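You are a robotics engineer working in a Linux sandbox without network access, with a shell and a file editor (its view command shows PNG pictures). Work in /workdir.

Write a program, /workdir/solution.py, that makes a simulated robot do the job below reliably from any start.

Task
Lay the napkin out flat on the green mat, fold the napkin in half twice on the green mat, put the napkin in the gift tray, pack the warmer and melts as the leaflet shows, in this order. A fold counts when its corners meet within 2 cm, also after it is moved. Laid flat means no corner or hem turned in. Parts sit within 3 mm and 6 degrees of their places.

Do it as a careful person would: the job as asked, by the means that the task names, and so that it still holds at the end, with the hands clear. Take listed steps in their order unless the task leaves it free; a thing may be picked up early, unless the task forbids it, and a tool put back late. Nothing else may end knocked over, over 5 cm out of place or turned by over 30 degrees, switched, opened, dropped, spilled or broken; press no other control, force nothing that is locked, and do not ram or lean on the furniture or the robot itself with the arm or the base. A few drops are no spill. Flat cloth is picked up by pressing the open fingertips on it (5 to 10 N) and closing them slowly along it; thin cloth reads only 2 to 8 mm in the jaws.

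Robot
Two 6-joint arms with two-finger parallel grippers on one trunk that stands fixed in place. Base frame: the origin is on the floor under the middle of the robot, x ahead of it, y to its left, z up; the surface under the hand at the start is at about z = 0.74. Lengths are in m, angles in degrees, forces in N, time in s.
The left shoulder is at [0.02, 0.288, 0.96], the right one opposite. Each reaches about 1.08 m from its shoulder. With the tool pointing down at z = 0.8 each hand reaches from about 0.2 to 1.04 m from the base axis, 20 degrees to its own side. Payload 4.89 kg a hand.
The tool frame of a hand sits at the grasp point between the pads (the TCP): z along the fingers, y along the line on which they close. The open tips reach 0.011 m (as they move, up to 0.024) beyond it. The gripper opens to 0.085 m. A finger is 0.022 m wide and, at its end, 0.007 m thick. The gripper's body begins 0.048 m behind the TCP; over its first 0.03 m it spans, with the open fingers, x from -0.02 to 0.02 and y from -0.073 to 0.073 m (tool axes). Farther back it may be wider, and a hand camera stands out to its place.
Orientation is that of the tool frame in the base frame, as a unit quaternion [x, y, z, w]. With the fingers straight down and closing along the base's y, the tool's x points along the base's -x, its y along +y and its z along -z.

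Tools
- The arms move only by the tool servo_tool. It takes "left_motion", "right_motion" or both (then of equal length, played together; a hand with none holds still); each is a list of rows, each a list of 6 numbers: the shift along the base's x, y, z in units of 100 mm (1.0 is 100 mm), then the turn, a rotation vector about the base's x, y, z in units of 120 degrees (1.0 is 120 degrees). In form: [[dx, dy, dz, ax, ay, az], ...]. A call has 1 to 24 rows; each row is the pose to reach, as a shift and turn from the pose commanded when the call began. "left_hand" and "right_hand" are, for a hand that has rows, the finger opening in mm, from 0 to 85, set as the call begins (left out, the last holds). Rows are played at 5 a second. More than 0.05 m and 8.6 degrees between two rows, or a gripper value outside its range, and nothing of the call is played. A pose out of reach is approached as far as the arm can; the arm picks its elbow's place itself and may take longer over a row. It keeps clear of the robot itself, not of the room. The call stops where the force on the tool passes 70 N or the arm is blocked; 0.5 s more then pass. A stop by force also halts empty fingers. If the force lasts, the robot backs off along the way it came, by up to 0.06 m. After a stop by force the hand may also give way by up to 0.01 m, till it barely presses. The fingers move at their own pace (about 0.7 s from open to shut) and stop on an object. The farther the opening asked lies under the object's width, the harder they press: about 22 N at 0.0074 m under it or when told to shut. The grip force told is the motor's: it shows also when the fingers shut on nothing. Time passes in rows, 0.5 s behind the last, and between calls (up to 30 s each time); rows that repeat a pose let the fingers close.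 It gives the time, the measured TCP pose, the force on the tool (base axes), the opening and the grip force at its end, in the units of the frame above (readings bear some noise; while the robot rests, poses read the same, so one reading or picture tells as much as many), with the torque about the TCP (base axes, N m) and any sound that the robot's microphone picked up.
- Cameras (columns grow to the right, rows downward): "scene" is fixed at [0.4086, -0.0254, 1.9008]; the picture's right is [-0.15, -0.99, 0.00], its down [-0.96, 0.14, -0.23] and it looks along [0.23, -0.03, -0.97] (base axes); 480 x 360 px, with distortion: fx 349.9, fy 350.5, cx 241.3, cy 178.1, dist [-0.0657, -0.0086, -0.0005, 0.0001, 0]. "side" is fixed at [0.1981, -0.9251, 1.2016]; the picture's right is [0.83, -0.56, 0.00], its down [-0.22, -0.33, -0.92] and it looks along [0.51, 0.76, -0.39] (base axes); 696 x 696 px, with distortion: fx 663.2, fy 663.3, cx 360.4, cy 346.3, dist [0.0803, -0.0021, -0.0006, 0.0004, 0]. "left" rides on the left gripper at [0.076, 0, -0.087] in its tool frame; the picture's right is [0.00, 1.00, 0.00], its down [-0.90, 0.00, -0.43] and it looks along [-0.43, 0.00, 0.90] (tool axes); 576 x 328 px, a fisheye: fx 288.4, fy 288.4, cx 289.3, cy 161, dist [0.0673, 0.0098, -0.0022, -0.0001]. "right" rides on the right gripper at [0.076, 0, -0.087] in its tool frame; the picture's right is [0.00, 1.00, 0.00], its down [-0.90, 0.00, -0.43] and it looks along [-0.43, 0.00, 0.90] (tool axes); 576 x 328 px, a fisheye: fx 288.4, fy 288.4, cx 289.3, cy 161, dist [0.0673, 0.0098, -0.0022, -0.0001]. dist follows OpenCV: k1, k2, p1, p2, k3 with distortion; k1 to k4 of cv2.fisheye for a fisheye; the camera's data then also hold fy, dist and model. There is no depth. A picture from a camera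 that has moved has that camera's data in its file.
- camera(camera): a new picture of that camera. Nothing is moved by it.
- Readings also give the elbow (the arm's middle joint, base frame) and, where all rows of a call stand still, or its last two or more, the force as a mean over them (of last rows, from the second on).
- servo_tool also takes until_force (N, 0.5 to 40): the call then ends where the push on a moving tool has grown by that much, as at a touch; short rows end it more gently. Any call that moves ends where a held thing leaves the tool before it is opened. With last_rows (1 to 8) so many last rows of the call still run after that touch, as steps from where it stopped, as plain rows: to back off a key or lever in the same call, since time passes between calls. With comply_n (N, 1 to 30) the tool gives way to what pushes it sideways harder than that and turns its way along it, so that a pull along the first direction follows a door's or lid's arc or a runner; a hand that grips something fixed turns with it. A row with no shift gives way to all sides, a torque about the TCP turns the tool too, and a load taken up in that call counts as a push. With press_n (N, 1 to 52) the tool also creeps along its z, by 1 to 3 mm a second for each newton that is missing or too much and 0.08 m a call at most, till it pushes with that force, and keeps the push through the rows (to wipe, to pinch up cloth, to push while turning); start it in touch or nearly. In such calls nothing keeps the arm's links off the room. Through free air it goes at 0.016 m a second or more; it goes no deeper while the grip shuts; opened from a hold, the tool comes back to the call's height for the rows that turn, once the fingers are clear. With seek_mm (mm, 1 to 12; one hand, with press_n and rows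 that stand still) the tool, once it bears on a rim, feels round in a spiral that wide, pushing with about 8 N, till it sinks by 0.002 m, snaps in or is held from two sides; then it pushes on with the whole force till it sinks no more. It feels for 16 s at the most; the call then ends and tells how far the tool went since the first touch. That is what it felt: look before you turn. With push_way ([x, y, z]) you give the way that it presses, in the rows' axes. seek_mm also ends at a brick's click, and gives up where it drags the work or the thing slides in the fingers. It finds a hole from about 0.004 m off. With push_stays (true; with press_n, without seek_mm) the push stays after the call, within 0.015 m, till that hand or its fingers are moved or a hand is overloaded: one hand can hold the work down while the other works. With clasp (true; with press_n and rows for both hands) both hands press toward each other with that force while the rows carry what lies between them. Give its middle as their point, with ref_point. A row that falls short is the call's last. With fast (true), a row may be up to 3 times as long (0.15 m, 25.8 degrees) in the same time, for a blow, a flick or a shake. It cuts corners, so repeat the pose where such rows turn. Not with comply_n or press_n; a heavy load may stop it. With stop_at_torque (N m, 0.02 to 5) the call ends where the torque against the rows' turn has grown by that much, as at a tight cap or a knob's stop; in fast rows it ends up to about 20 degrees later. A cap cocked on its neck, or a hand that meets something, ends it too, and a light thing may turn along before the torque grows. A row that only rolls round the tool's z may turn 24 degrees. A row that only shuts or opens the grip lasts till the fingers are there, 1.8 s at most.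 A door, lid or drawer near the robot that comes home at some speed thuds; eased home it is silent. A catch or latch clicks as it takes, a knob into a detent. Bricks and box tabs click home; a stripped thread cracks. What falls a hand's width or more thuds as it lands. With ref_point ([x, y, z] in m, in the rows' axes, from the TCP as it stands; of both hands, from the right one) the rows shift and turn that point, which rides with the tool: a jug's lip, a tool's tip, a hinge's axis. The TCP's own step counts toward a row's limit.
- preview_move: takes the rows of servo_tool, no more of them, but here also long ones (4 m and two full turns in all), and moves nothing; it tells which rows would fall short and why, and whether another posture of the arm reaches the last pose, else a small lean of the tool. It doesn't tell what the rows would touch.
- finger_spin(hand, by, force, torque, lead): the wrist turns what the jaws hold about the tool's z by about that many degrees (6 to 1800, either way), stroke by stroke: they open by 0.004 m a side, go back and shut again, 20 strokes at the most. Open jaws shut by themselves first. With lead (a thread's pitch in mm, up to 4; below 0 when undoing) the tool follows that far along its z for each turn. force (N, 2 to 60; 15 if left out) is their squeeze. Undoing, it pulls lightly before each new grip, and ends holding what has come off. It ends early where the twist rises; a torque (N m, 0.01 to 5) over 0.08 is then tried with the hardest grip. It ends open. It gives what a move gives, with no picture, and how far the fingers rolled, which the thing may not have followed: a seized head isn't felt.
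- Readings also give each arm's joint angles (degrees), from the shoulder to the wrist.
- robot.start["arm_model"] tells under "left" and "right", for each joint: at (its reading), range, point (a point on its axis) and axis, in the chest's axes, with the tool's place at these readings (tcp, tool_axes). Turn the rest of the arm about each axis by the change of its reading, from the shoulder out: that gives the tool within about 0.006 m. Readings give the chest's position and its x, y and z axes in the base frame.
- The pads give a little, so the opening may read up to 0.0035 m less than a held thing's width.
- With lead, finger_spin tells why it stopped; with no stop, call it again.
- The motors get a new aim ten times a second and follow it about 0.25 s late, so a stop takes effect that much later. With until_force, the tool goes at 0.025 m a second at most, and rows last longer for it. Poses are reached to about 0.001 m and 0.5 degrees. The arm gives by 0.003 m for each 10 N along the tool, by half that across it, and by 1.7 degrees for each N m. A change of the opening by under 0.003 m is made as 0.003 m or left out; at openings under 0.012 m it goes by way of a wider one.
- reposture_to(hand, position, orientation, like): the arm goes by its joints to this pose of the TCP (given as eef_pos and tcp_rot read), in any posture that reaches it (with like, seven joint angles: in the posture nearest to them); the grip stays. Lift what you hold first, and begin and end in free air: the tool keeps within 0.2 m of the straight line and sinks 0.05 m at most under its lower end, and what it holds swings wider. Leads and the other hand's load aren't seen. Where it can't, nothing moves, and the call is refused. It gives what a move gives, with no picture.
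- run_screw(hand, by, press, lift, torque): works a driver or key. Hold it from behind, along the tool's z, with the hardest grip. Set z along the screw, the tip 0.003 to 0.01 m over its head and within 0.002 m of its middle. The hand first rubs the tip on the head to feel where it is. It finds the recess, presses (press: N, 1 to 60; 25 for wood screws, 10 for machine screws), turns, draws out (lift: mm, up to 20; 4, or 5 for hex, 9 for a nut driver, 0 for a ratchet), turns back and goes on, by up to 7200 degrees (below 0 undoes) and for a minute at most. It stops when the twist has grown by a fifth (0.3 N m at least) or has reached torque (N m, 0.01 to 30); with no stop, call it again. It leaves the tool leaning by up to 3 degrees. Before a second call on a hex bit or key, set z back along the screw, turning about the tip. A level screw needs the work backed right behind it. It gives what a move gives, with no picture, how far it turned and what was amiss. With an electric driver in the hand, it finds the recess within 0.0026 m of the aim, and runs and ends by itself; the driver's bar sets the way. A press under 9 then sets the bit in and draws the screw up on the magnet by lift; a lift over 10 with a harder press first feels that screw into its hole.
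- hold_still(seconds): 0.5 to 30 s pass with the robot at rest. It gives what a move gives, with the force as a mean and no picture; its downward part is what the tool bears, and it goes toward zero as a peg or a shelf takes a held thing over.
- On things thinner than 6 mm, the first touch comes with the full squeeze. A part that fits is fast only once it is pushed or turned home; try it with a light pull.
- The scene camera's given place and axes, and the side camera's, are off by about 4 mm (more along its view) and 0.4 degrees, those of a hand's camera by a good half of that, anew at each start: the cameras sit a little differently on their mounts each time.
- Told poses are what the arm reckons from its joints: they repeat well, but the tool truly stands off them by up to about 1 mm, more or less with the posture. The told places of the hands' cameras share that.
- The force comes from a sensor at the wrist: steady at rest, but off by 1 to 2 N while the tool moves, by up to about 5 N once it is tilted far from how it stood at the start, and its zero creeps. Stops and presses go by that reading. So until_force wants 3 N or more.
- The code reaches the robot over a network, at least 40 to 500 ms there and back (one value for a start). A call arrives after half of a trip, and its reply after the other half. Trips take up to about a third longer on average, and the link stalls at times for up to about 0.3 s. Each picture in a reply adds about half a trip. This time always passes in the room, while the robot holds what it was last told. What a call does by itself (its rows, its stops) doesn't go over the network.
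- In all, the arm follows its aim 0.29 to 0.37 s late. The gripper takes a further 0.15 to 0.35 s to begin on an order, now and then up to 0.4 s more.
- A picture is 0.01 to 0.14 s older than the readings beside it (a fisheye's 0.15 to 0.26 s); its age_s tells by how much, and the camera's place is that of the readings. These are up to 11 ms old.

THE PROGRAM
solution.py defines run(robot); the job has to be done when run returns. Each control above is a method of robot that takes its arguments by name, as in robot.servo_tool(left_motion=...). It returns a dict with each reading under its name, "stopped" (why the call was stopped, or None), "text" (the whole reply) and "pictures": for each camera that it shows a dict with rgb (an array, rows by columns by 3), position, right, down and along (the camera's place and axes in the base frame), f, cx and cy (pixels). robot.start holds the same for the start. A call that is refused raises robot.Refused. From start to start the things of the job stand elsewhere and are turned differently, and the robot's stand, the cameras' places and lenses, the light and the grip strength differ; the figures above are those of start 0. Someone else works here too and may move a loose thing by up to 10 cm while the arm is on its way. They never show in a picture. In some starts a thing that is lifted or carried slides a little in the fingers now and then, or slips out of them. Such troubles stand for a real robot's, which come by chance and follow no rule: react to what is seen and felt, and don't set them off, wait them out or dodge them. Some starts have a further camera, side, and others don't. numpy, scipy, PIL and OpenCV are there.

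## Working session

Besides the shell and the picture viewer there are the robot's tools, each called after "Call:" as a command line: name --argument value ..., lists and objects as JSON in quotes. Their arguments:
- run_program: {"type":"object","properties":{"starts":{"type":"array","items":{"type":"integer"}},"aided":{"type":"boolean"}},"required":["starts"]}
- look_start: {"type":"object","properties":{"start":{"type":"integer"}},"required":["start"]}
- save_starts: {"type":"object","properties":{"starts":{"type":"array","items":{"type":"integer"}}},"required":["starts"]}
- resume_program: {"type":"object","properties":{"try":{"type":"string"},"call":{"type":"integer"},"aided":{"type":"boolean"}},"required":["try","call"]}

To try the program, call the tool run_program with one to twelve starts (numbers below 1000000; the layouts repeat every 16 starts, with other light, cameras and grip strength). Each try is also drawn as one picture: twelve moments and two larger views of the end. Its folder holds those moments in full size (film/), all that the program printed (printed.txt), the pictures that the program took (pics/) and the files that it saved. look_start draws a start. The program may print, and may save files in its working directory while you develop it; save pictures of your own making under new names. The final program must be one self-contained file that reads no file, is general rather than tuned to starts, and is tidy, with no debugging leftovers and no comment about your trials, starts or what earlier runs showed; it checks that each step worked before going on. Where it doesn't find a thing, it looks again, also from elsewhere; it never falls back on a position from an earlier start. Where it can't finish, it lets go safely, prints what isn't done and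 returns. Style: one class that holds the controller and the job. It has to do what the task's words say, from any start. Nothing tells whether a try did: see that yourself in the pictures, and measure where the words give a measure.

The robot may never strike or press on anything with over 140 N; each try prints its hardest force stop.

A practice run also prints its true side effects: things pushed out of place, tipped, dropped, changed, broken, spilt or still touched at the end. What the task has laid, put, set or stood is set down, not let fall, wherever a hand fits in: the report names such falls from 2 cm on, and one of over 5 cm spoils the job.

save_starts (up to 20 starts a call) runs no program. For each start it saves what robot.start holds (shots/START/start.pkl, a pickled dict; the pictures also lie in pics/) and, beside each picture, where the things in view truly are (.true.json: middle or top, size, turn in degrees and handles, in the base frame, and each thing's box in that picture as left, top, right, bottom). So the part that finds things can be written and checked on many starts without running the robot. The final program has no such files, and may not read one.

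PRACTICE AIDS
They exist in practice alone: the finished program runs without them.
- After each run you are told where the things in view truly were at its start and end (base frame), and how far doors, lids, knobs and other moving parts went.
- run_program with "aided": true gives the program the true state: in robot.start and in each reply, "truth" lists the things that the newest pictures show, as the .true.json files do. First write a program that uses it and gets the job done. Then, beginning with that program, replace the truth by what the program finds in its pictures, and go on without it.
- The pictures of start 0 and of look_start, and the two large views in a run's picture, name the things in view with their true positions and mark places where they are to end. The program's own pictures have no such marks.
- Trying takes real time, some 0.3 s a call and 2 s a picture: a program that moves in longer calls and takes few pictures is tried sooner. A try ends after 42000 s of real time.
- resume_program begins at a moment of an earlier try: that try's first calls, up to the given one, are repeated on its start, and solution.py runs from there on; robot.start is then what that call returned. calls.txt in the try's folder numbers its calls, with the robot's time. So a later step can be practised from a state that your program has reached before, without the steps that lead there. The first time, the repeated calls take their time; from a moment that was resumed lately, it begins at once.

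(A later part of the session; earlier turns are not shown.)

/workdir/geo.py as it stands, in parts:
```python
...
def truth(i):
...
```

View /workdir/v/a.png

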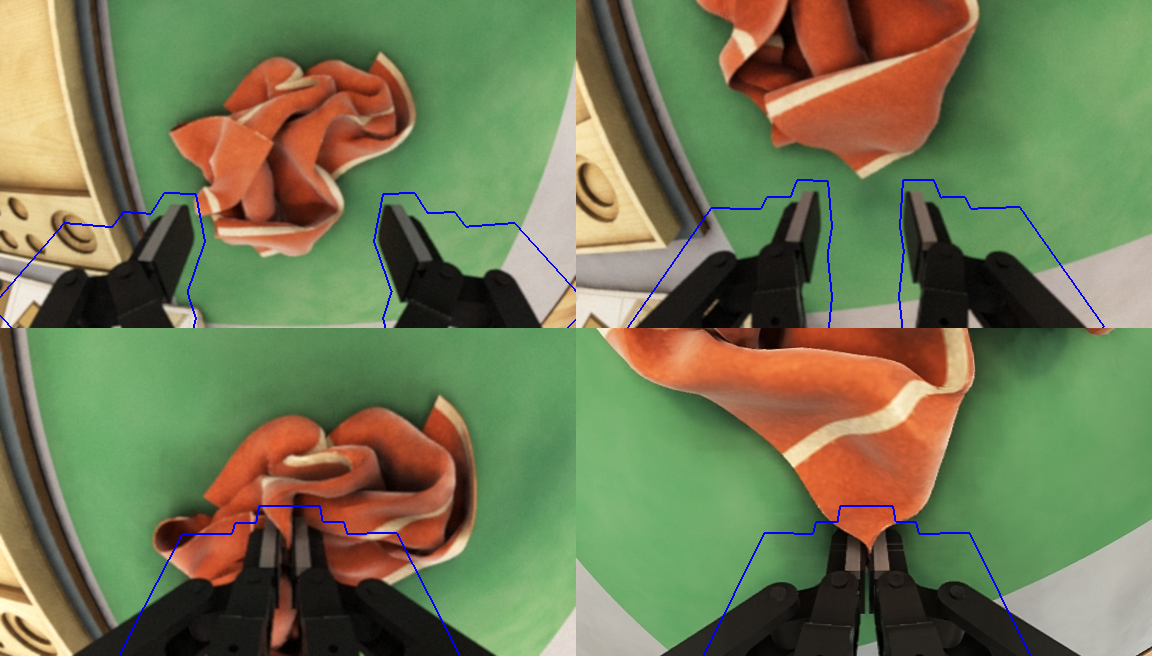

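Call:
run_program --starts '[0,1,2,3,4,5,6,7,9,11,12,15]' --aided true

```text
start 0: the program ran to its end; ended at 118 s after 48 calls; force stops 0; side effects: none; picture: runs/004_start0/film.png
truly, at the start (base frame, m): napkin middle [0.656, 0.025, 0.761], its own corners [[0.571, 0.098, 0.744], [0.616, -0.027, 0.741], [0.626, 0.018, 0.798], [0.782, -0.001, 0.741]], 22% lying open; green mat top [0.698, 0.098, 0.74], turned -90.0 degrees; gift tray top [0.585, -0.257, 0.758], turned -90.0 degrees; beeswax tealight middle [0.576, -0.491, 0.764], turned 82.0 degrees; melt warmer middle [0.647, -0.421, 0.781], turned 72.0 degrees; warmer dish middle [0.765, -0.538, 0.762], turned 105.0 degrees; pink wax melt middle [0.69, -0.522, 0.762], turned -168.0 degrees; green wax melt middle [0.548, -0.424, 0.762], turned -122.0 degrees; orange wax melt middle [0.72, -0.461, 0.762], turned 161.0 degrees; purple wax melt middle [0.635, -0.543, 0.762], turned 88.0 degrees; red wax melt middle [0.494, -0.531, 0.762], turned -80.0 degrees; gift board middle [0.636, -0.372, 0.746], turned -90.0 degrees; gift tray middle [0.632, -0.257, 0.765], turned -90.0 degrees
truly, at the end (base frame, m): napkin middle [0.668, 0.068, 0.745], its own corners [[0.814, -0.101, 0.741], [0.538, -0.077, 0.741], [0.51, 0.21, 0.741], [0.821, 0.176, 0.743]], 73% lying open; green mat top [0.698, 0.098, 0.74], turned -90.0 degrees; gift tray top [0.585, -0.257, 0.758], turned -90.0 degrees; beeswax tealight middle [0.576, -0.491, 0.764], turned 82.0 degrees; melt warmer middle [0.647, -0.421, 0.781], turned 72.0 degrees; warmer dish middle [0.765, -0.538, 0.762], turned 105.0 degrees; pink wax melt middle [0.69, -0.522, 0.762], turned -168.0 degrees; green wax melt middle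 [0.548, -0.424, 0.762], turned -122.0 degrees; orange wax melt middle [0.72, -0.461, 0.762], turned 161.0 degrees; purple wax melt middle [0.635, -0.543, 0.762], turned 88.0 degrees; red wax melt middle [0.494, -0.531, 0.762], turned -80.0 degrees; gift board middle [0.636, -0.372, 0.746], turned -90.0 degrees; gift tray middle [0.632, -0.257, 0.765], turned -90.0 degrees

start 1: the program ran to its end; ended at 112 s after 48 calls; force stops 0; side effects: none; picture: runs/004_start1/film.png
truly, at the start (base frame, m): napkin middle [0.806, 0.08, 0.762], its own corners [[0.712, 0.128, 0.741], [0.775, 0.023, 0.741], [0.767, 0.044, 0.778], [0.95, 0.137, 0.741]], 23% lying open; green mat top [0.798, 0.148, 0.74], turned -90.0 degrees; gift tray top [0.685, -0.207, 0.758], turned -90.0 degrees; beeswax tealight middle [0.638, -0.377, 0.764], turned -90.0 degrees; melt warmer middle [0.819, -0.397, 0.781], turned -90.0 degrees; warmer dish middle [0.833, -0.477, 0.762], turned -19.0 degrees; pink wax melt middle [0.881, -0.359, 0.762], turned -55.0 degrees; green wax melt middle [0.729, -0.372, 0.762], turned -90.0 degrees; orange wax melt middle [0.659, -0.512, 0.762], turned -90.0 degrees; purple wax melt middle [0.691, -0.423, 0.762], turned -19.0 degrees; red wax melt middle [0.569, -0.381, 0.762], turned 104.0 degrees; gift tray middle [0.732, -0.207, 0.765], turned -90.0 degrees; gift board middle [0.736, -0.322, 0.746], turned -90.0 degrees; gift leaflet middle [1.047, -0.301, 0.873], turned -86.0 degrees
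truly, at the end (base frame, m): napkin middle [0.76, 0.135, 0.743], its own corners [[0.88, 0.272, 0.741], [0.92, -0.033, 0.743], [0.6, -0.024, 0.741], [0.604, 0.308, 0.746]], 92% lying open; green mat top [0.798, 0.148, 0.74], turned -90.0 degrees; gift tray top [0.685, -0.207, 0.758], turned -90.0 degrees; beeswax tealight middle [0.638, -0.377, 0.764], turned -90.0 degrees; melt warmer middle [0.819, -0.397, 0.781], turned -90.0 degrees; warmer dish middle [0.833, -0.477, 0.762], turned -19.0 degrees; pink wax melt middle [0.881, -0.359, 0.762], turned -55.0 degrees; green wax melt middle [0.729, -0.372, 0.762], turned -90.0 degrees; orange wax melt middle [0.659, -0.512, 0.762], turned -90.0 degrees; purple wax melt middle [0.691, -0.423, 0.762], turned -19.0 degrees; red wax melt middle [0.569, -0.381, 0.762], turned 104.0 degrees; gift board middle [0.736, -0.322, 0.746], turned -90.0 degrees; gift tray middle [0.732, -0.207, 0.765], turned -90.0 degrees

start 2: the program ran to its end; ended at 111 s after 48 calls; force stops 0; side effects: none; picture: runs/004_start2/film.png
truly, at the start (base frame, m): napkin middle [0.761, 0.14, 0.761], its own corners [[0.679, 0.17, 0.745], [0.72, 0.074, 0.741], [0.725, 0.111, 0.758], [0.794, 0.216, 0.764]], 20% lying open; green mat top [0.748, 0.148, 0.74], turned -90.0 degrees; gift tray top [0.635, -0.207, 0.758], turned -90.0 degrees; beeswax tealight middle [0.589, -0.36, 0.764], turned 40.0 degrees; melt warmer middle [0.769, -0.397, 0.781], turned -90.0 degrees; warmer dish middle [0.769, -0.497, 0.762], turned -90.0 degrees; pink wax melt middle [0.615, -0.508, 0.762], turned -89.0 degrees; green wax melt middle [0.832, -0.412, 0.762], turned 6.0 degrees; orange wax melt middle [0.605, -0.455,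 0.762], turned 112.0 degrees; purple wax melt middle [0.646, -0.381, 0.762], turned -4.0 degrees; red wax melt middle [0.568, -0.589, 0.755], turned -4.0 degrees; gift board middle [0.686, -0.322, 0.746], turned -90.0 degrees; gift tray middle [0.682, -0.207, 0.765], turned -90.0 degrees
truly, at the end (base frame, m): napkin middle [0.705, 0.134, 0.748], its own corners [[0.766, 0.272, 0.758], [0.558, 0.248, 0.751], [0.563, -0.009, 0.742], [0.875, -0.009, 0.742]], 65% lying open; green mat top [0.748, 0.148, 0.74], turned -90.0 degrees; gift tray top [0.635, -0.207, 0.758], turned -90.0 degrees; beeswax tealight middle [0.589, -0.36, 0.764], turned 40.0 degrees; melt warmer middle [0.769, -0.397, 0.781], turned -90.0 degrees; warmer dish middle [0.769, -0.497, 0.762], turned -90.0 degrees; pink wax melt middle [0.615, -0.508, 0.762], turned -89.0 degrees; green wax melt middle [0.832, -0.412, 0.762], turned 6.0 degrees; orange wax melt middle [0.605, -0.455, 0.762], turned 112.0 degrees; purple wax melt middle [0.646, -0.381, 0.762], turned -4.0 degrees; red wax melt middle [0.568, -0.589, 0.755], turned -4.0 degrees; gift board middle [0.686, -0.322, 0.746], turned -90.0 degrees; gift tray middle [0.682, -0.207, 0.765], turned -90.0 degrees

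start 3: the program ran to its end; ended at 144 s after 59 calls; force stops 0; side effects: none; picture: runs/004_start3/film.png
truly, at the start (base frame, m): napkin middle [0.622, 0.118, 0.765], its own corners [[0.561, 0.192, 0.753], [0.588, 0.094, 0.741], [0.559, 0.118, 0.771], [0.707, 0.107, 0.779]], 17% lying open; green mat top [0.648, 0.098, 0.74], turned -90.0 degrees; gift tray top [0.535, -0.257, 0.758], turned -90.0 degrees; beeswax tealight middle [0.502, -0.446, 0.764], turned -140.0 degrees; melt warmer middle [0.709, -0.466, 0.781], turned 17.0 degrees; warmer dish middle [0.624, -0.527, 0.762], turned -170.0 degrees; pink wax melt middle [0.557, -0.549, 0.762], turned -90.0 degrees; green wax melt middle [0.639, -0.448, 0.762], turned -47.0 degrees; orange wax melt middle [0.536, -0.502, 0.762], turned 97.0 degrees; purple wax melt middle [0.575, -0.406, 0.762], turned 141.0 degrees; red wax melt middle [0.449, -0.53, 0.762], turned -137.0 degrees; gift board middle [0.586, -0.372, 0.746], turned -90.0 degrees; gift tray middle [0.582, -0.257, 0.765], turned -90.0 degrees; gift leaflet middle [0.937, -0.357, 0.873], turned -78.0 degrees
truly, at the end (base frame, m): napkin middle [0.616, -0.015, 0.755], its own corners [[0.519, -0.038, 0.741], [0.643, -0.105, 0.746], [0.799, -0.001, 0.741], [0.703, -0.025, 0.746]], 28% lying open; green mat top [0.648, 0.098, 0.74], turned -90.0 degrees; gift tray top [0.535, -0.257, 0.758], turned -90.0 degrees; beeswax tealight middle [0.502, -0.446, 0.764], turned -140.0 degrees; melt warmer middle [0.709, -0.466, 0.781], turned 17.0 degrees; warmer dish middle [0.624, -0.527, 0.762], turned -170.0 degrees; pink wax melt middle [0.557, -0.549, 0.762], turned -90.0 degrees; green wax melt middle [0.639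, -0.448, 0.762], turned -47.0 degrees; orange wax melt middle [0.536, -0.502, 0.762], turned 97.0 degrees; purple wax melt middle [0.575, -0.406, 0.762], turned 141.0 degrees; red wax melt middle [0.449, -0.53, 0.762], turned -137.0 degrees; gift board middle [0.586, -0.372, 0.746], turned -90.0 degrees; gift tray middle [0.582, -0.257, 0.765], turned -90.0 degrees

start 4: the program ran to its end; ended at 137 s after 49 calls; force stops 0; side effects: none; picture: runs/004_start4/film.png
truly, at the start (base frame, m): napkin middle [0.788, 0.305, 0.762], its own corners [[0.717, 0.354, 0.748], [0.738, 0.261, 0.741], [0.724, 0.298, 0.748], [0.841, 0.342, 0.781]], 18% lying open; green mat top [0.748, 0.298, 0.74], turned -90.0 degrees; gift tray top [0.635, -0.057, 0.758], turned -90.0 degrees; beeswax tealight middle [0.588, -0.227, 0.764], turned -90.0 degrees; melt warmer middle [0.811, -0.226, 0.781], turned -159.0 degrees; warmer dish middle [0.769, -0.347, 0.762], turned -90.0 degrees; pink wax melt middle [0.679, -0.362, 0.762], turned -90.0 degrees; green wax melt middle [0.737, -0.232, 0.762], turned 13.0 degrees; orange wax melt middle [0.651, -0.298, 0.762], turned 160.0 degrees; purple wax melt middle [0.702, -0.305, 0.762], turned -172.0 degrees; red wax melt middle [0.532, -0.409, 0.762], turned 41.0 degrees; gift board middle [0.686, -0.172, 0.746], turned -90.0 degrees; gift tray middle [0.682, -0.057, 0.765], turned -90.0 degrees; gift leaflet middle [1.041, -0.185, 0.873], turned -74.0 degrees; blue t-shirt middle [0.877, -0.547, 0.775], its own corners (two of the hem, then the upper outer ends) [[0.796, -0.542, 0.742], [0.872, -0.524, 0.741], [0.893, -0.645, 0.741], [0.816, -0.474, 0.743]], the middle of its top edge [0.969, -0.6, 0.742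], 17% lying open
truly, at the end (base frame, m): napkin middle [0.691, 0.164, 0.75], its own corners [[0.699, 0.185, 0.761], [0.67, 0.112, 0.741], [0.855, 0.129, 0.747], [0.78, 0.209, 0.741]], 29% lying open; green mat top [0.748, 0.298, 0.74], turned -90.0 degrees; gift tray top [0.635, -0.057, 0.758], turned -90.0 degrees; beeswax tealight middle [0.588, -0.227, 0.764], turned -90.0 degrees; melt warmer middle [0.811, -0.226, 0.781], turned -159.0 degrees; warmer dish middle [0.769, -0.347, 0.762], turned -90.0 degrees; pink wax melt middle [0.679, -0.362, 0.762], turned -90.0 degrees; green wax melt middle [0.737, -0.232, 0.762], turned 13.0 degrees; orange wax melt middle [0.651, -0.298, 0.762], turned 160.0 degrees; purple wax melt middle [0.702, -0.305, 0.762], turned -172.0 degrees; red wax melt middle [0.532, -0.409, 0.762], turned 41.0 degrees; gift board middle [0.686, -0.172, 0.746], turned -90.0 degrees; gift tray middle [0.682, -0.057, 0.765], turned -90.0 degrees

start 5: the program ran to its end; ended at 68 s after 29 calls; force stops 0; side effects: none; picture: runs/004_start5/film.png
truly, at the start (base frame, m): napkin middle [0.742, 0.257, 0.763], its own corners [[0.656, 0.305, 0.742], [0.71, 0.211, 0.741], [0.683, 0.242, 0.76], [0.885, 0.238, 0.741]], 21% lying open; green mat top [0.798, 0.248, 0.74], turned -90.0 degrees; gift tray top [0.685, -0.107, 0.758], turned -90.0 degrees; beeswax tealight middle [0.638, -0.277, 0.764], turned -90.0 degrees; melt warmer middle [0.804, -0.285, 0.781], turned 76.0 degrees; warmer dish middle [0.87, -0.397, 0.762], turned -110.0 degrees; pink wax melt middle [0.728, -0.265, 0.762], turned -11.0 degrees; green wax melt middle [0.657, -0.376, 0.762], turned -68.0 degrees; orange wax melt middle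 [0.888, -0.315, 0.762], turned -149.0 degrees; purple wax melt middle [0.716, -0.315, 0.762], turned -23.0 degrees; red wax melt middle [0.624, -0.474, 0.756], turned 122.0 degrees; gift board middle [0.736, -0.222, 0.746], turned -90.0 degrees; gift tray middle [0.732, -0.107, 0.765], turned -90.0 degrees
truly, at the end (base frame, m): napkin middle [0.7, 0.201, 0.747], its own corners [[0.672, 0.057, 0.741], [0.772, 0.178, 0.741], [0.813, 0.315, 0.741], [0.663, 0.375, 0.742]], 56% lying open; green mat top [0.798, 0.248, 0.74], turned -90.0 degrees; gift tray top [0.685, -0.107, 0.758], turned -90.0 degrees; beeswax tealight middle [0.638, -0.277, 0.764], turned -90.0 degrees; melt warmer middle [0.804, -0.285, 0.781], turned 76.0 degrees; warmer dish middle [0.87, -0.397, 0.762], turned -110.0 degrees; pink wax melt middle [0.728, -0.265, 0.762], turned -11.0 degrees; green wax melt middle [0.657, -0.376, 0.762], turned -68.0 degrees; orange wax melt middle [0.888, -0.315, 0.762], turned -149.0 degrees; purple wax melt middle [0.716, -0.315, 0.762], turned -23.0 degrees; red wax melt middle [0.624, -0.474, 0.756], turned 122.0 degrees; gift board middle [0.736, -0.222, 0.746], turned -90.0 degrees; gift tray middle [0.732, -0.107, 0.765], turned -90.0 degrees

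start 6: the program ran to its end; ended at 148 s after 59 calls; force stops 0; side effects: none; picture: runs/004_start6/film.png
truly, at the start (base frame, m): napkin middle [0.755, 0.252, 0.764], its own corners [[0.656, 0.276, 0.741], [0.73, 0.193, 0.741], [0.729, 0.228, 0.793], [0.885, 0.302, 0.742]], 22% lying open; green mat top [0.748, 0.298, 0.74], turned -90.0 degrees; gift tray top [0.635, -0.057, 0.758], turned -90.0 degrees; beeswax tealight middle [0.588, -0.227, 0.764], turned -90.0 degrees; melt warmer middle [0.787, -0.236, 0.781], turned 34.0 degrees; warmer dish middle [0.8, -0.36, 0.762], turned -44.0 degrees; pink wax melt middle [0.679, -0.362, 0.762], turned -90.0 degrees; green wax melt middle [0.679, -0.222, 0.762], turned -90.0 degrees; orange wax melt middle [0.605, -0.279, 0.762], turned 71.0 degrees; purple wax melt middle [0.679, -0.292, 0.762], turned -90.0 degrees; red wax melt middle [0.654, -0.439, 0.755], turned 4.0 degrees; gift board middle [0.686, -0.172, 0.746], turned -90.0 degrees; gift tray middle [0.682, -0.057, 0.765], turned -90.0 degrees
truly, at the end (base frame, m): napkin middle [0.691, 0.175, 0.753], its own corners [[0.749, 0.105, 0.746], [0.841, 0.157, 0.744], [0.64, 0.173, 0.742], [0.59, 0.105, 0.741]], 28% lying open; green mat top [0.748, 0.298, 0.74], turned -90.0 degrees; gift tray top [0.635, -0.057, 0.758], turned -90.0 degrees; beeswax tealight middle [0.588, -0.227, 0.764], turned -90.0 degrees; melt warmer middle [0.787, -0.236, 0.781], turned 34.0 degrees; warmer dish middle [0.8, -0.36, 0.762], turned -44.0 degrees; pink wax melt middle [0.679, -0.362, 0.762], turned -90.0 degrees; green wax melt middle [0.679, -0.222, 0.762], turned -90.0 degrees; orange wax melt middle [0.605, -0.279, 0.762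], turned 71.0 degrees; purple wax melt middle [0.679, -0.292, 0.762], turned -90.0 degrees; red wax melt middle [0.654, -0.439, 0.755], turned 4.0 degrees; gift board middle [0.686, -0.172, 0.746], turned -90.0 degrees; gift tray middle [0.682, -0.057, 0.765], turned -90.0 degrees

start 7: the program ran to its end; ended at 148 s after 59 calls; force stops 0; side effects: none; picture: runs/004_start7/film.png
truly, at the start (base frame, m): napkin middle [0.651, 0.195, 0.762], its own corners [[0.554, 0.209, 0.753], [0.63, 0.126, 0.741], [0.599, 0.167, 0.77], [0.681, 0.287, 0.742]], 19% lying open; green mat top [0.698, 0.148, 0.74], turned -90.0 degrees; gift tray top [0.585, -0.207, 0.758], turned -90.0 degrees; beeswax tealight middle [0.539, -0.363, 0.764], turned -86.0 degrees; melt warmer middle [0.755, -0.407, 0.781], turned -123.0 degrees; warmer dish middle [0.719, -0.497, 0.762], turned -90.0 degrees; pink wax melt middle [0.655, -0.426, 0.762], turned -83.0 degrees; green wax melt middle [0.598, -0.374, 0.762], turned 23.0 degrees; orange wax melt middle [0.559, -0.512, 0.762], turned -90.0 degrees; purple wax melt middle [0.592, -0.44, 0.762], turned -55.0 degrees; red wax melt middle [0.482, -0.431, 0.762], turned 47.0 degrees; gift board middle [0.636, -0.322, 0.746], turned -90.0 degrees; gift tray middle [0.632, -0.207, 0.765], turned -90.0 degrees; gift leaflet middle [0.928, -0.344, 0.873], turned -91.0 degrees
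truly, at the end (base frame, m): napkin middle [0.668, 0.022, 0.754], its own corners [[0.68, -0.081, 0.745], [0.788, 0.045, 0.755], [0.804, -0.062, 0.741], [0.605, 0.007, 0.741]], 32% lying open; green mat top [0.698, 0.148, 0.74], turned -90.0 degrees; gift tray top [0.585, -0.207, 0.758], turned -90.0 degrees; beeswax tealight middle [0.539, -0.363, 0.764], turned -86.0 degrees; melt warmer middle [0.755, -0.407, 0.781], turned -123.0 degrees; warmer dish middle [0.719, -0.497, 0.762], turned -90.0 degrees; pink wax melt middle [0.655, -0.426, 0.762], turned -83.0 degrees; green wax melt middle [0.598, -0.374, 0.762], turned 23.0 degrees; orange wax melt middle [0.559, -0.512, 0.762], turned -90.0 degrees; purple wax melt middle [0.592, -0.44, 0.762], turned -55.0 degrees; red wax melt middle [0.482, -0.431, 0.762], turned 47.0 degrees; gift board middle [0.636, -0.322, 0.746], turned -90.0 degrees; gift tray middle [0.632, -0.207, 0.765], turned -90.0 degrees; gift leaflet middle [0.928, -0.344, 0.873], turned -91.0 degrees

start 9: the program ran to its end; ended at 142 s after 59 calls; force stops 0; side effects: none; picture: runs/004_start9/film.png
truly, at the start (base frame, m): napkin middle [0.748, 0.209, 0.764], its own corners [[0.652, 0.206, 0.741], [0.734, 0.134, 0.741], [0.696, 0.156, 0.769], [0.799, 0.336, 0.741]], 19% lying open; green mat top [0.798, 0.248, 0.74], turned -90.0 degrees; gift tray top [0.685, -0.107, 0.758], turned -90.0 degrees; beeswax tealight middle [0.638, -0.277, 0.764], turned -90.0 degrees; melt warmer middle [0.846, -0.275, 0.781], turned -178.0 degrees; warmer dish middle [0.794, -0.404, 0.762], turned 107.0 degrees; pink wax melt middle [0.723, -0.251, 0.762], turned 107.0 degrees; green wax melt middle [0.884, -0.372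, 0.762], turned 4.0 degrees; orange wax melt middle [0.764, -0.299, 0.762], turned -89.0 degrees; purple wax melt middle [0.678, -0.355, 0.762], turned -94.0 degrees; red wax melt middle [0.589, -0.447, 0.762], turned 141.0 degrees; gift board middle [0.736, -0.222, 0.746], turned -90.0 degrees; gift tray middle [0.732, -0.107, 0.765], turned -90.0 degrees
truly, at the end (base frame, m): napkin middle [0.827, 0.13, 0.752], its own corners [[0.615, 0.093, 0.746], [0.913, 0.093, 0.746], [0.823, 0.124, 0.741], [0.897, 0.098, 0.743]], 26% lying open; green mat top [0.798, 0.248, 0.74], turned -90.0 degrees; gift tray top [0.685, -0.107, 0.758], turned -90.0 degrees; beeswax tealight middle [0.638, -0.277, 0.764], turned -90.0 degrees; melt warmer middle [0.846, -0.275, 0.781], turned -178.0 degrees; warmer dish middle [0.794, -0.404, 0.762], turned 107.0 degrees; pink wax melt middle [0.723, -0.251, 0.762], turned 107.0 degrees; green wax melt middle [0.884, -0.372, 0.762], turned 4.0 degrees; orange wax melt middle [0.764, -0.299, 0.762], turned -89.0 degrees; purple wax melt middle [0.678, -0.355, 0.762], turned -94.0 degrees; red wax melt middle [0.589, -0.447, 0.762], turned 141.0 degrees; gift board middle [0.736, -0.222, 0.746], turned -90.0 degrees; gift tray middle [0.732, -0.107, 0.765], turned -90.0 degrees

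start 11: the program ran to its end; ended at 103 s after 40 calls; force stops 0; side effects: none; picture: runs/004_start11/film.png
truly, at the start (base frame, m): napkin middle [0.716, 0.134, 0.76], its own corners [[0.609, 0.141, 0.744], [0.667, 0.072, 0.741], [0.692, 0.065, 0.757], [0.815, 0.228, 0.757]], 25% lying open; green mat top [0.748, 0.148, 0.74], turned -90.0 degrees; gift tray top [0.635, -0.207, 0.758], turned -90.0 degrees; beeswax tealight middle [0.635, -0.355, 0.764], turned -84.0 degrees; melt warmer middle [0.769, -0.397, 0.781], turned -90.0 degrees; warmer dish middle [0.75, -0.494, 0.762], turned 36.0 degrees; pink wax melt middle [0.679, -0.512, 0.762], turned -90.0 degrees; green wax melt middle [0.834, -0.436, 0.762], turned -124.0 degrees; orange wax melt middle [0.598, -0.448, 0.762], turned -60.0 degrees; purple wax melt middle [0.676, -0.42, 0.762], turned 25.0 degrees; red wax melt middle [0.53, -0.396, 0.762], turned -110.0 degrees; gift tray middle [0.682, -0.207, 0.765], turned -90.0 degrees; gift board middle [0.686, -0.322, 0.746], turned -90.0 degrees
truly, at the end (base frame, m): napkin middle [0.708, 0.135, 0.743], its own corners [[0.547, -0.026, 0.743], [0.545, 0.267, 0.744], [0.861, 0.19, 0.745], [0.851, -0.011, 0.744]], 80% lying open; green mat top [0.748, 0.148, 0.74], turned -90.0 degrees; gift tray top [0.635, -0.207, 0.758], turned -90.0 degrees; beeswax tealight middle [0.635, -0.355, 0.764], turned -84.0 degrees; melt warmer middle [0.769, -0.397, 0.781], turned -90.0 degrees; warmer dish middle [0.75, -0.494, 0.762], turned 36.0 degrees; pink wax melt middle [0.679, -0.512, 0.762], turned -90.0 degrees; green wax melt middle [0.834, -0.436, 0.762], turned -124.0 degrees; orange wax melt middle [0.598, -0.448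, 0.762], turned -60.0 degrees; purple wax melt middle [0.676, -0.42, 0.762], turned 25.0 degrees; red wax melt middle [0.53, -0.396, 0.762], turned -110.0 degrees; gift board middle [0.686, -0.322, 0.746], turned -90.0 degrees; gift tray middle [0.682, -0.207, 0.765], turned -90.0 degrees

start 12: the program ran to its end; ended at 85 s after 39 calls; force stops 0; side effects: none; picture: runs/004_start12/film.png
truly, at the start (base frame, m): napkin middle [0.615, 0.292, 0.763], its own corners [[0.543, 0.35, 0.743], [0.581, 0.238, 0.741], [0.591, 0.274, 0.801], [0.759, 0.303, 0.741]], 23% lying open; green mat top [0.598, 0.248, 0.74], turned -90.0 degrees; gift tray top [0.485, -0.107, 0.758], turned -90.0 degrees; beeswax tealight middle [0.69, -0.369, 0.764], turned 170.0 degrees; melt warmer middle [0.619, -0.297, 0.781], turned -90.0 degrees; warmer dish middle [0.619, -0.397, 0.762], turned -90.0 degrees; pink wax melt middle [0.468, -0.327, 0.762], turned 128.0 degrees; green wax melt middle [0.448, -0.381, 0.762], turned -81.0 degrees; orange wax melt middle [0.531, -0.4, 0.762], turned -59.0 degrees; purple wax melt middle [0.523, -0.324, 0.762], turned 85.0 degrees; red wax melt middle [0.398, -0.4, 0.762], turned -180.0 degrees; gift tray middle [0.532, -0.107, 0.765], turned -90.0 degrees; gift board middle [0.536, -0.222, 0.746], turned -90.0 degrees; gift leaflet middle [0.88, -0.136, 0.873], turned -99.0 degrees
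truly, at the end (base frame, m): napkin middle [0.614, 0.131, 0.749], its own corners [[0.424, 0.083, 0.746], [0.579, 0.192, 0.746], [0.733, 0.275, 0.747], [0.61, 0.063, 0.74]], 39% lying open; green mat top [0.598, 0.248, 0.74], turned -90.0 degrees; gift tray top [0.485, -0.107, 0.758], turned -90.0 degrees; beeswax tealight middle [0.69, -0.369, 0.764], turned 170.0 degrees; melt warmer middle [0.619, -0.297, 0.781], turned -90.0 degrees; warmer dish middle [0.619, -0.397, 0.762], turned -90.0 degrees; pink wax melt middle [0.468, -0.327, 0.762], turned 128.0 degrees; green wax melt middle [0.448, -0.381, 0.762], turned -81.0 degrees; orange wax melt middle [0.531, -0.4, 0.762], turned -59.0 degrees; purple wax melt middle [0.523, -0.324, 0.762], turned 85.0 degrees; red wax melt middle [0.398, -0.4, 0.762], turned -180.0 degrees; gift board middle [0.536, -0.222, 0.746], turned -90.0 degrees; gift tray middle [0.532, -0.107, 0.765], turned -90.0 degrees

start 15: the program ran to its end; ended at 117 s after 48 calls; force stops 0; side effects: none; picture: runs/004_start15/film.png
truly, at the start (base frame, m): napkin middle [0.735, 0.15, 0.761], its own corners [[0.647, 0.212, 0.747], [0.703, 0.104, 0.741], [0.697, 0.116, 0.783], [0.866, 0.132, 0.741]], 22% lying open; green mat top [0.798, 0.148, 0.74], turned -90.0 degrees; gift tray top [0.685, -0.207, 0.758], turned -90.0 degrees; beeswax tealight middle [0.638, -0.377, 0.764], turned -90.0 degrees; melt warmer middle [0.834, -0.372, 0.781], turned 168.0 degrees; warmer dish middle [0.864, -0.462, 0.762], turned -171.0 degrees; pink wax melt middle [0.709, -0.499, 0.762], turned -124.0 degrees; green wax melt middle [0.689, -0.368, 0.762], turned 110.0 degrees; orange wax melt middle [0.669, -0.428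, 0.762], turned -171.0 degrees; purple wax melt middle [0.8, -0.509, 0.762], turned -5.0 degrees; red wax melt middle [0.613, -0.497, 0.762], turned -94.0 degrees; gift board middle [0.736, -0.322, 0.746], turned -90.0 degrees; gift tray middle [0.732, -0.207, 0.765], turned -90.0 degrees
truly, at the end (base frame, m): napkin middle [0.821, 0.216, 0.751], its own corners [[0.603, 0.24, 0.744], [0.91, 0.151, 0.744], [0.793, 0.212, 0.741], [0.852, 0.194, 0.743]], 26% lying open; green mat top [0.798, 0.148, 0.74], turned -90.0 degrees; gift tray top [0.685, -0.207, 0.758], turned -90.0 degrees; beeswax tealight middle [0.638, -0.377, 0.764], turned -90.0 degrees; melt warmer middle [0.834, -0.372, 0.781], turned 168.0 degrees; warmer dish middle [0.864, -0.462, 0.762], turned -171.0 degrees; pink wax melt middle [0.709, -0.499, 0.762], turned -124.0 degrees; green wax melt middle [0.689, -0.368, 0.762], turned 110.0 degrees; orange wax melt middle [0.669, -0.428, 0.762], turned -171.0 degrees; purple wax melt middle [0.8, -0.509, 0.762], turned -5.0 degrees; red wax melt middle [0.613, -0.497, 0.762], turned -94.0 degrees; gift board middle [0.736, -0.322, 0.746], turned -90.0 degrees; gift tray middle [0.732, -0.207, 0.765], turned -90.0 degrees
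```

```bash
cd /workdir
for d in runs/004_*; do echo $d $(tail -1 $d/log.txt | cut -c1-170); done
```

```text
runs/004_start0 [1822s c117.4] N13 laid area 0.0824 TRUE open 0.73 top 0.774 [[116, -193, 1], [-160, -169, 1], [-188, 118, 1], [123, 84, 3]]
runs/004_start1 [1824s c111.4] N13 laid area 0.1059 TRUE open 0.92 top 0.762 [[86, 124, 1], [126, -181, 3], [-194, -172, 1], [-190, 160, 6]]
runs/004_start11 [1374s c101.8] N11 laid area 0.0916 TRUE open 0.8 top 0.759 [[-195, -174, 3], [-197, 119, 4], [119, 42, 5], [109, -159, 4]]
runs/004_start12 [1409s c85.1] N11 laid area 0.0428 TRUE open 0.39 top 0.779 [[-168, -161, 6], [-13, -52, 6], [141, 31, 7], [18, -181, 0]]
runs/004_start15 [1785s c116.5] N13 laid area 0.0285 TRUE open 0.26 top 0.769 [[-197, 94, 4], [110, 5, 4], [-7, 66, 1], [52, 48, 3]]
runs/004_start2 [1648s c110.7] N13 laid area 0.0729 TRUE open 0.65 top 0.776 [[16, 126, 18], [-192, 102, 11], [-187, -155, 2], [125, -155, 2]]
runs/004_start3 [1866s c144.1] N15 laid area 0.0313 TRUE open 0.28 top 0.789 [[-129, -130, 1], [-5, -197, 6], [151, -93, 1], [55, -117, 6]]
runs/004_start4 [1835s c136.2] N13 laid area 0.0333 TRUE open 0.29 top 0.773 [[-51, -115, 21], [-80, -188, 1], [105, -171, 7], [30, -91, 1]]
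runs/004_start5 [1200s c68.1] N9 laid area 0.0636 TRUE open 0.56 top 0.772 [[-124, -189, 1], [-24, -68, 1], [17, 69, 1], [-133, 129, 2]]
runs/004_start6 [2011s c148.0] N15 laid area 0.0306 TRUE open 0.28 top 0.781 [[9, -195, 6], [101, -143, 4], [-100, -127, 2], [-150, -195, 1]]
runs/004_start7 [1856s c147.5] N15 laid area 0.0347 TRUE open 0.32 top 0.786 [[-16, -229, 5], [92, -103, 15], [108, -210, 1], [-91, -141, 1]]
runs/004_start9 [1791s c142.2] N15 laid area 0.0286 TRUE open 0.26 top 0.784 [[-189, -161, 6], [109, -161, 6], [19, -130, 1], [93, -156, 3]]
```

```bash
cd /workdir
cat > strip.py <<'E'
#!/usr/bin/env python3
# strip.py OUT scale rundir...  : one row per run of its nNN.png notes
import sys,glob,cv2,numpy as np
out,sc=sys.argv[1],float(sys.argv[2]); rows=[]
for d in sys.argv[3:]:
    ims=[]
    for f in sorted(glob.glob(d+'/n[0-9]*.png')):
        im=cv2.imread(f); im=cv2.resize(im,None,fx=sc,fy=sc,interpolation=cv2.INTER_AREA)
        cv2.putText(im,d.split('start')[-1]+':'+f.split('/')[-1][1:-4],(2,12),0,0.45,(0,255,255),1); ims.append(im)
    if not ims: continue
    h=max(i.shape[0] for i in ims); ims=[np.pad(i,((0,h-i.shape[0]),(0,0),(0,0))) for i in ims]
    n=max(1,1950//ims[0].shape[1])
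    for k in range(0,len(ims),n): rows.append(np.hstack(ims[k:k+n]))
w=max(r.shape[1] for r in rows)
cv2.imwrite(out,np.vstack([np.pad(r,((0,2),(0,w-r.shape[1]),(0,0))) for r in rows]))
E
chmod +x strip.py; ./strip.py v/a.png 0.42 runs/004_start{0,1,2,3,4,5,6,7,9,11,12,15}; grep -h " N[0-9]" runs/004_start3/log.txt | cut -c1-190
```

```text
[8s c1.8] N1 tip area 0.0205 TRUE open 0.17 top 0.806 [[-87, 100, 13], [-60, 2, 1], [-89, 26, 31], [59, 15, 39]]
[273s c18.9] N2 trail ok=True L=0.336 area 0.0412 TRUE open 0.36 top 0.786 [[-11, -51, 1], [20, -31, 1], [219, 106, 4], [18, 191, 1]]
[321s c23.1] N3 tip area 0.0412 TRUE open 0.36 top 0.786 [[-11, -51, 1], [20, -31, 1], [219, 106, 4], [18, 191, 1]]
[612s c42.9] N4 trail ok=True L=0.293 area 0.0341 TRUE open 0.29 top 0.79 [[142, 80, 27], [64, 118, 21], [-44, -6, 1], [-29, 73, 1]]
[656s c47.1] N5 tip area 0.0341 TRUE open 0.29 top 0.79 [[142, 80, 27], [64, 118, 21], [-44, -6, 1], [-29, 73, 1]]
[968s c67.6] N6 trail ok=True L=0.356 area 0.0395 TRUE open 0.35 top 0.785 [[-83, -61, 10], [15, 43, 6], [157, 160, 3], [22, 23, 15]]
[1011s c71.6] N7 tip area 0.0395 TRUE open 0.35 top 0.785 [[-83, -61, 10], [15, 43, 6], [157, 160, 3], [22, 23, 15]]
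[1315s c92.2] N8 trail ok=True L=0.350 area 0.0414 TRUE open 0.38 top 0.769 [[159, 168, 12], [-1, -2, 4], [-61, -70, 3], [91, -63, 1]]
[1373s c96.4] N9 hem area 0.0414 TRUE open 0.38 top 0.769 [[159, 168, 12], [-1, -2, 4], [-61, -70, 3], [91, -63, 1]]
[1525s c107.2] N10 hem held True span 0.289  TRUE open 0.38 top 0.769 [[159, 168, 12], [-1, -2, 4], [-61, -70, 3], [91, -63, 1]]
[1614s c113.5] N11 stretched  TRUE open 0.12 top 1.069 [[-152, -38, 1], [-148, -99, 5], [-186, -156, 205], [-114, -81, 179]]
[1692s c120.9] N12 corner d=0.328 area 0.0339 TRUE open 0.3 top 0.779 [[-136, -84, 1], [-77, -110, 1], [22, -163, 1], [8, -35, 1]]
[1736s c128.3] N13 corner held True span 0.275  TRUE open 0.3 top 0.779 [[-136, -84, 1], [-77, -110, 1], [22, -163, 1], [8, -35, 1]]
[1829s c136.5] N14 stretched  TRUE open 0.1 top 1.079 [[136, -120, 301], [181, -150, 141], [158, -118, 1], [173, -112, 96]]
[1866s c144.1] N15 laid area 0.0313 TRUE open 0.28 top 0.789 [[-129, -130, 1], [-5, -197, 6], [151, -93, 1], [55, -117, 6]]
```

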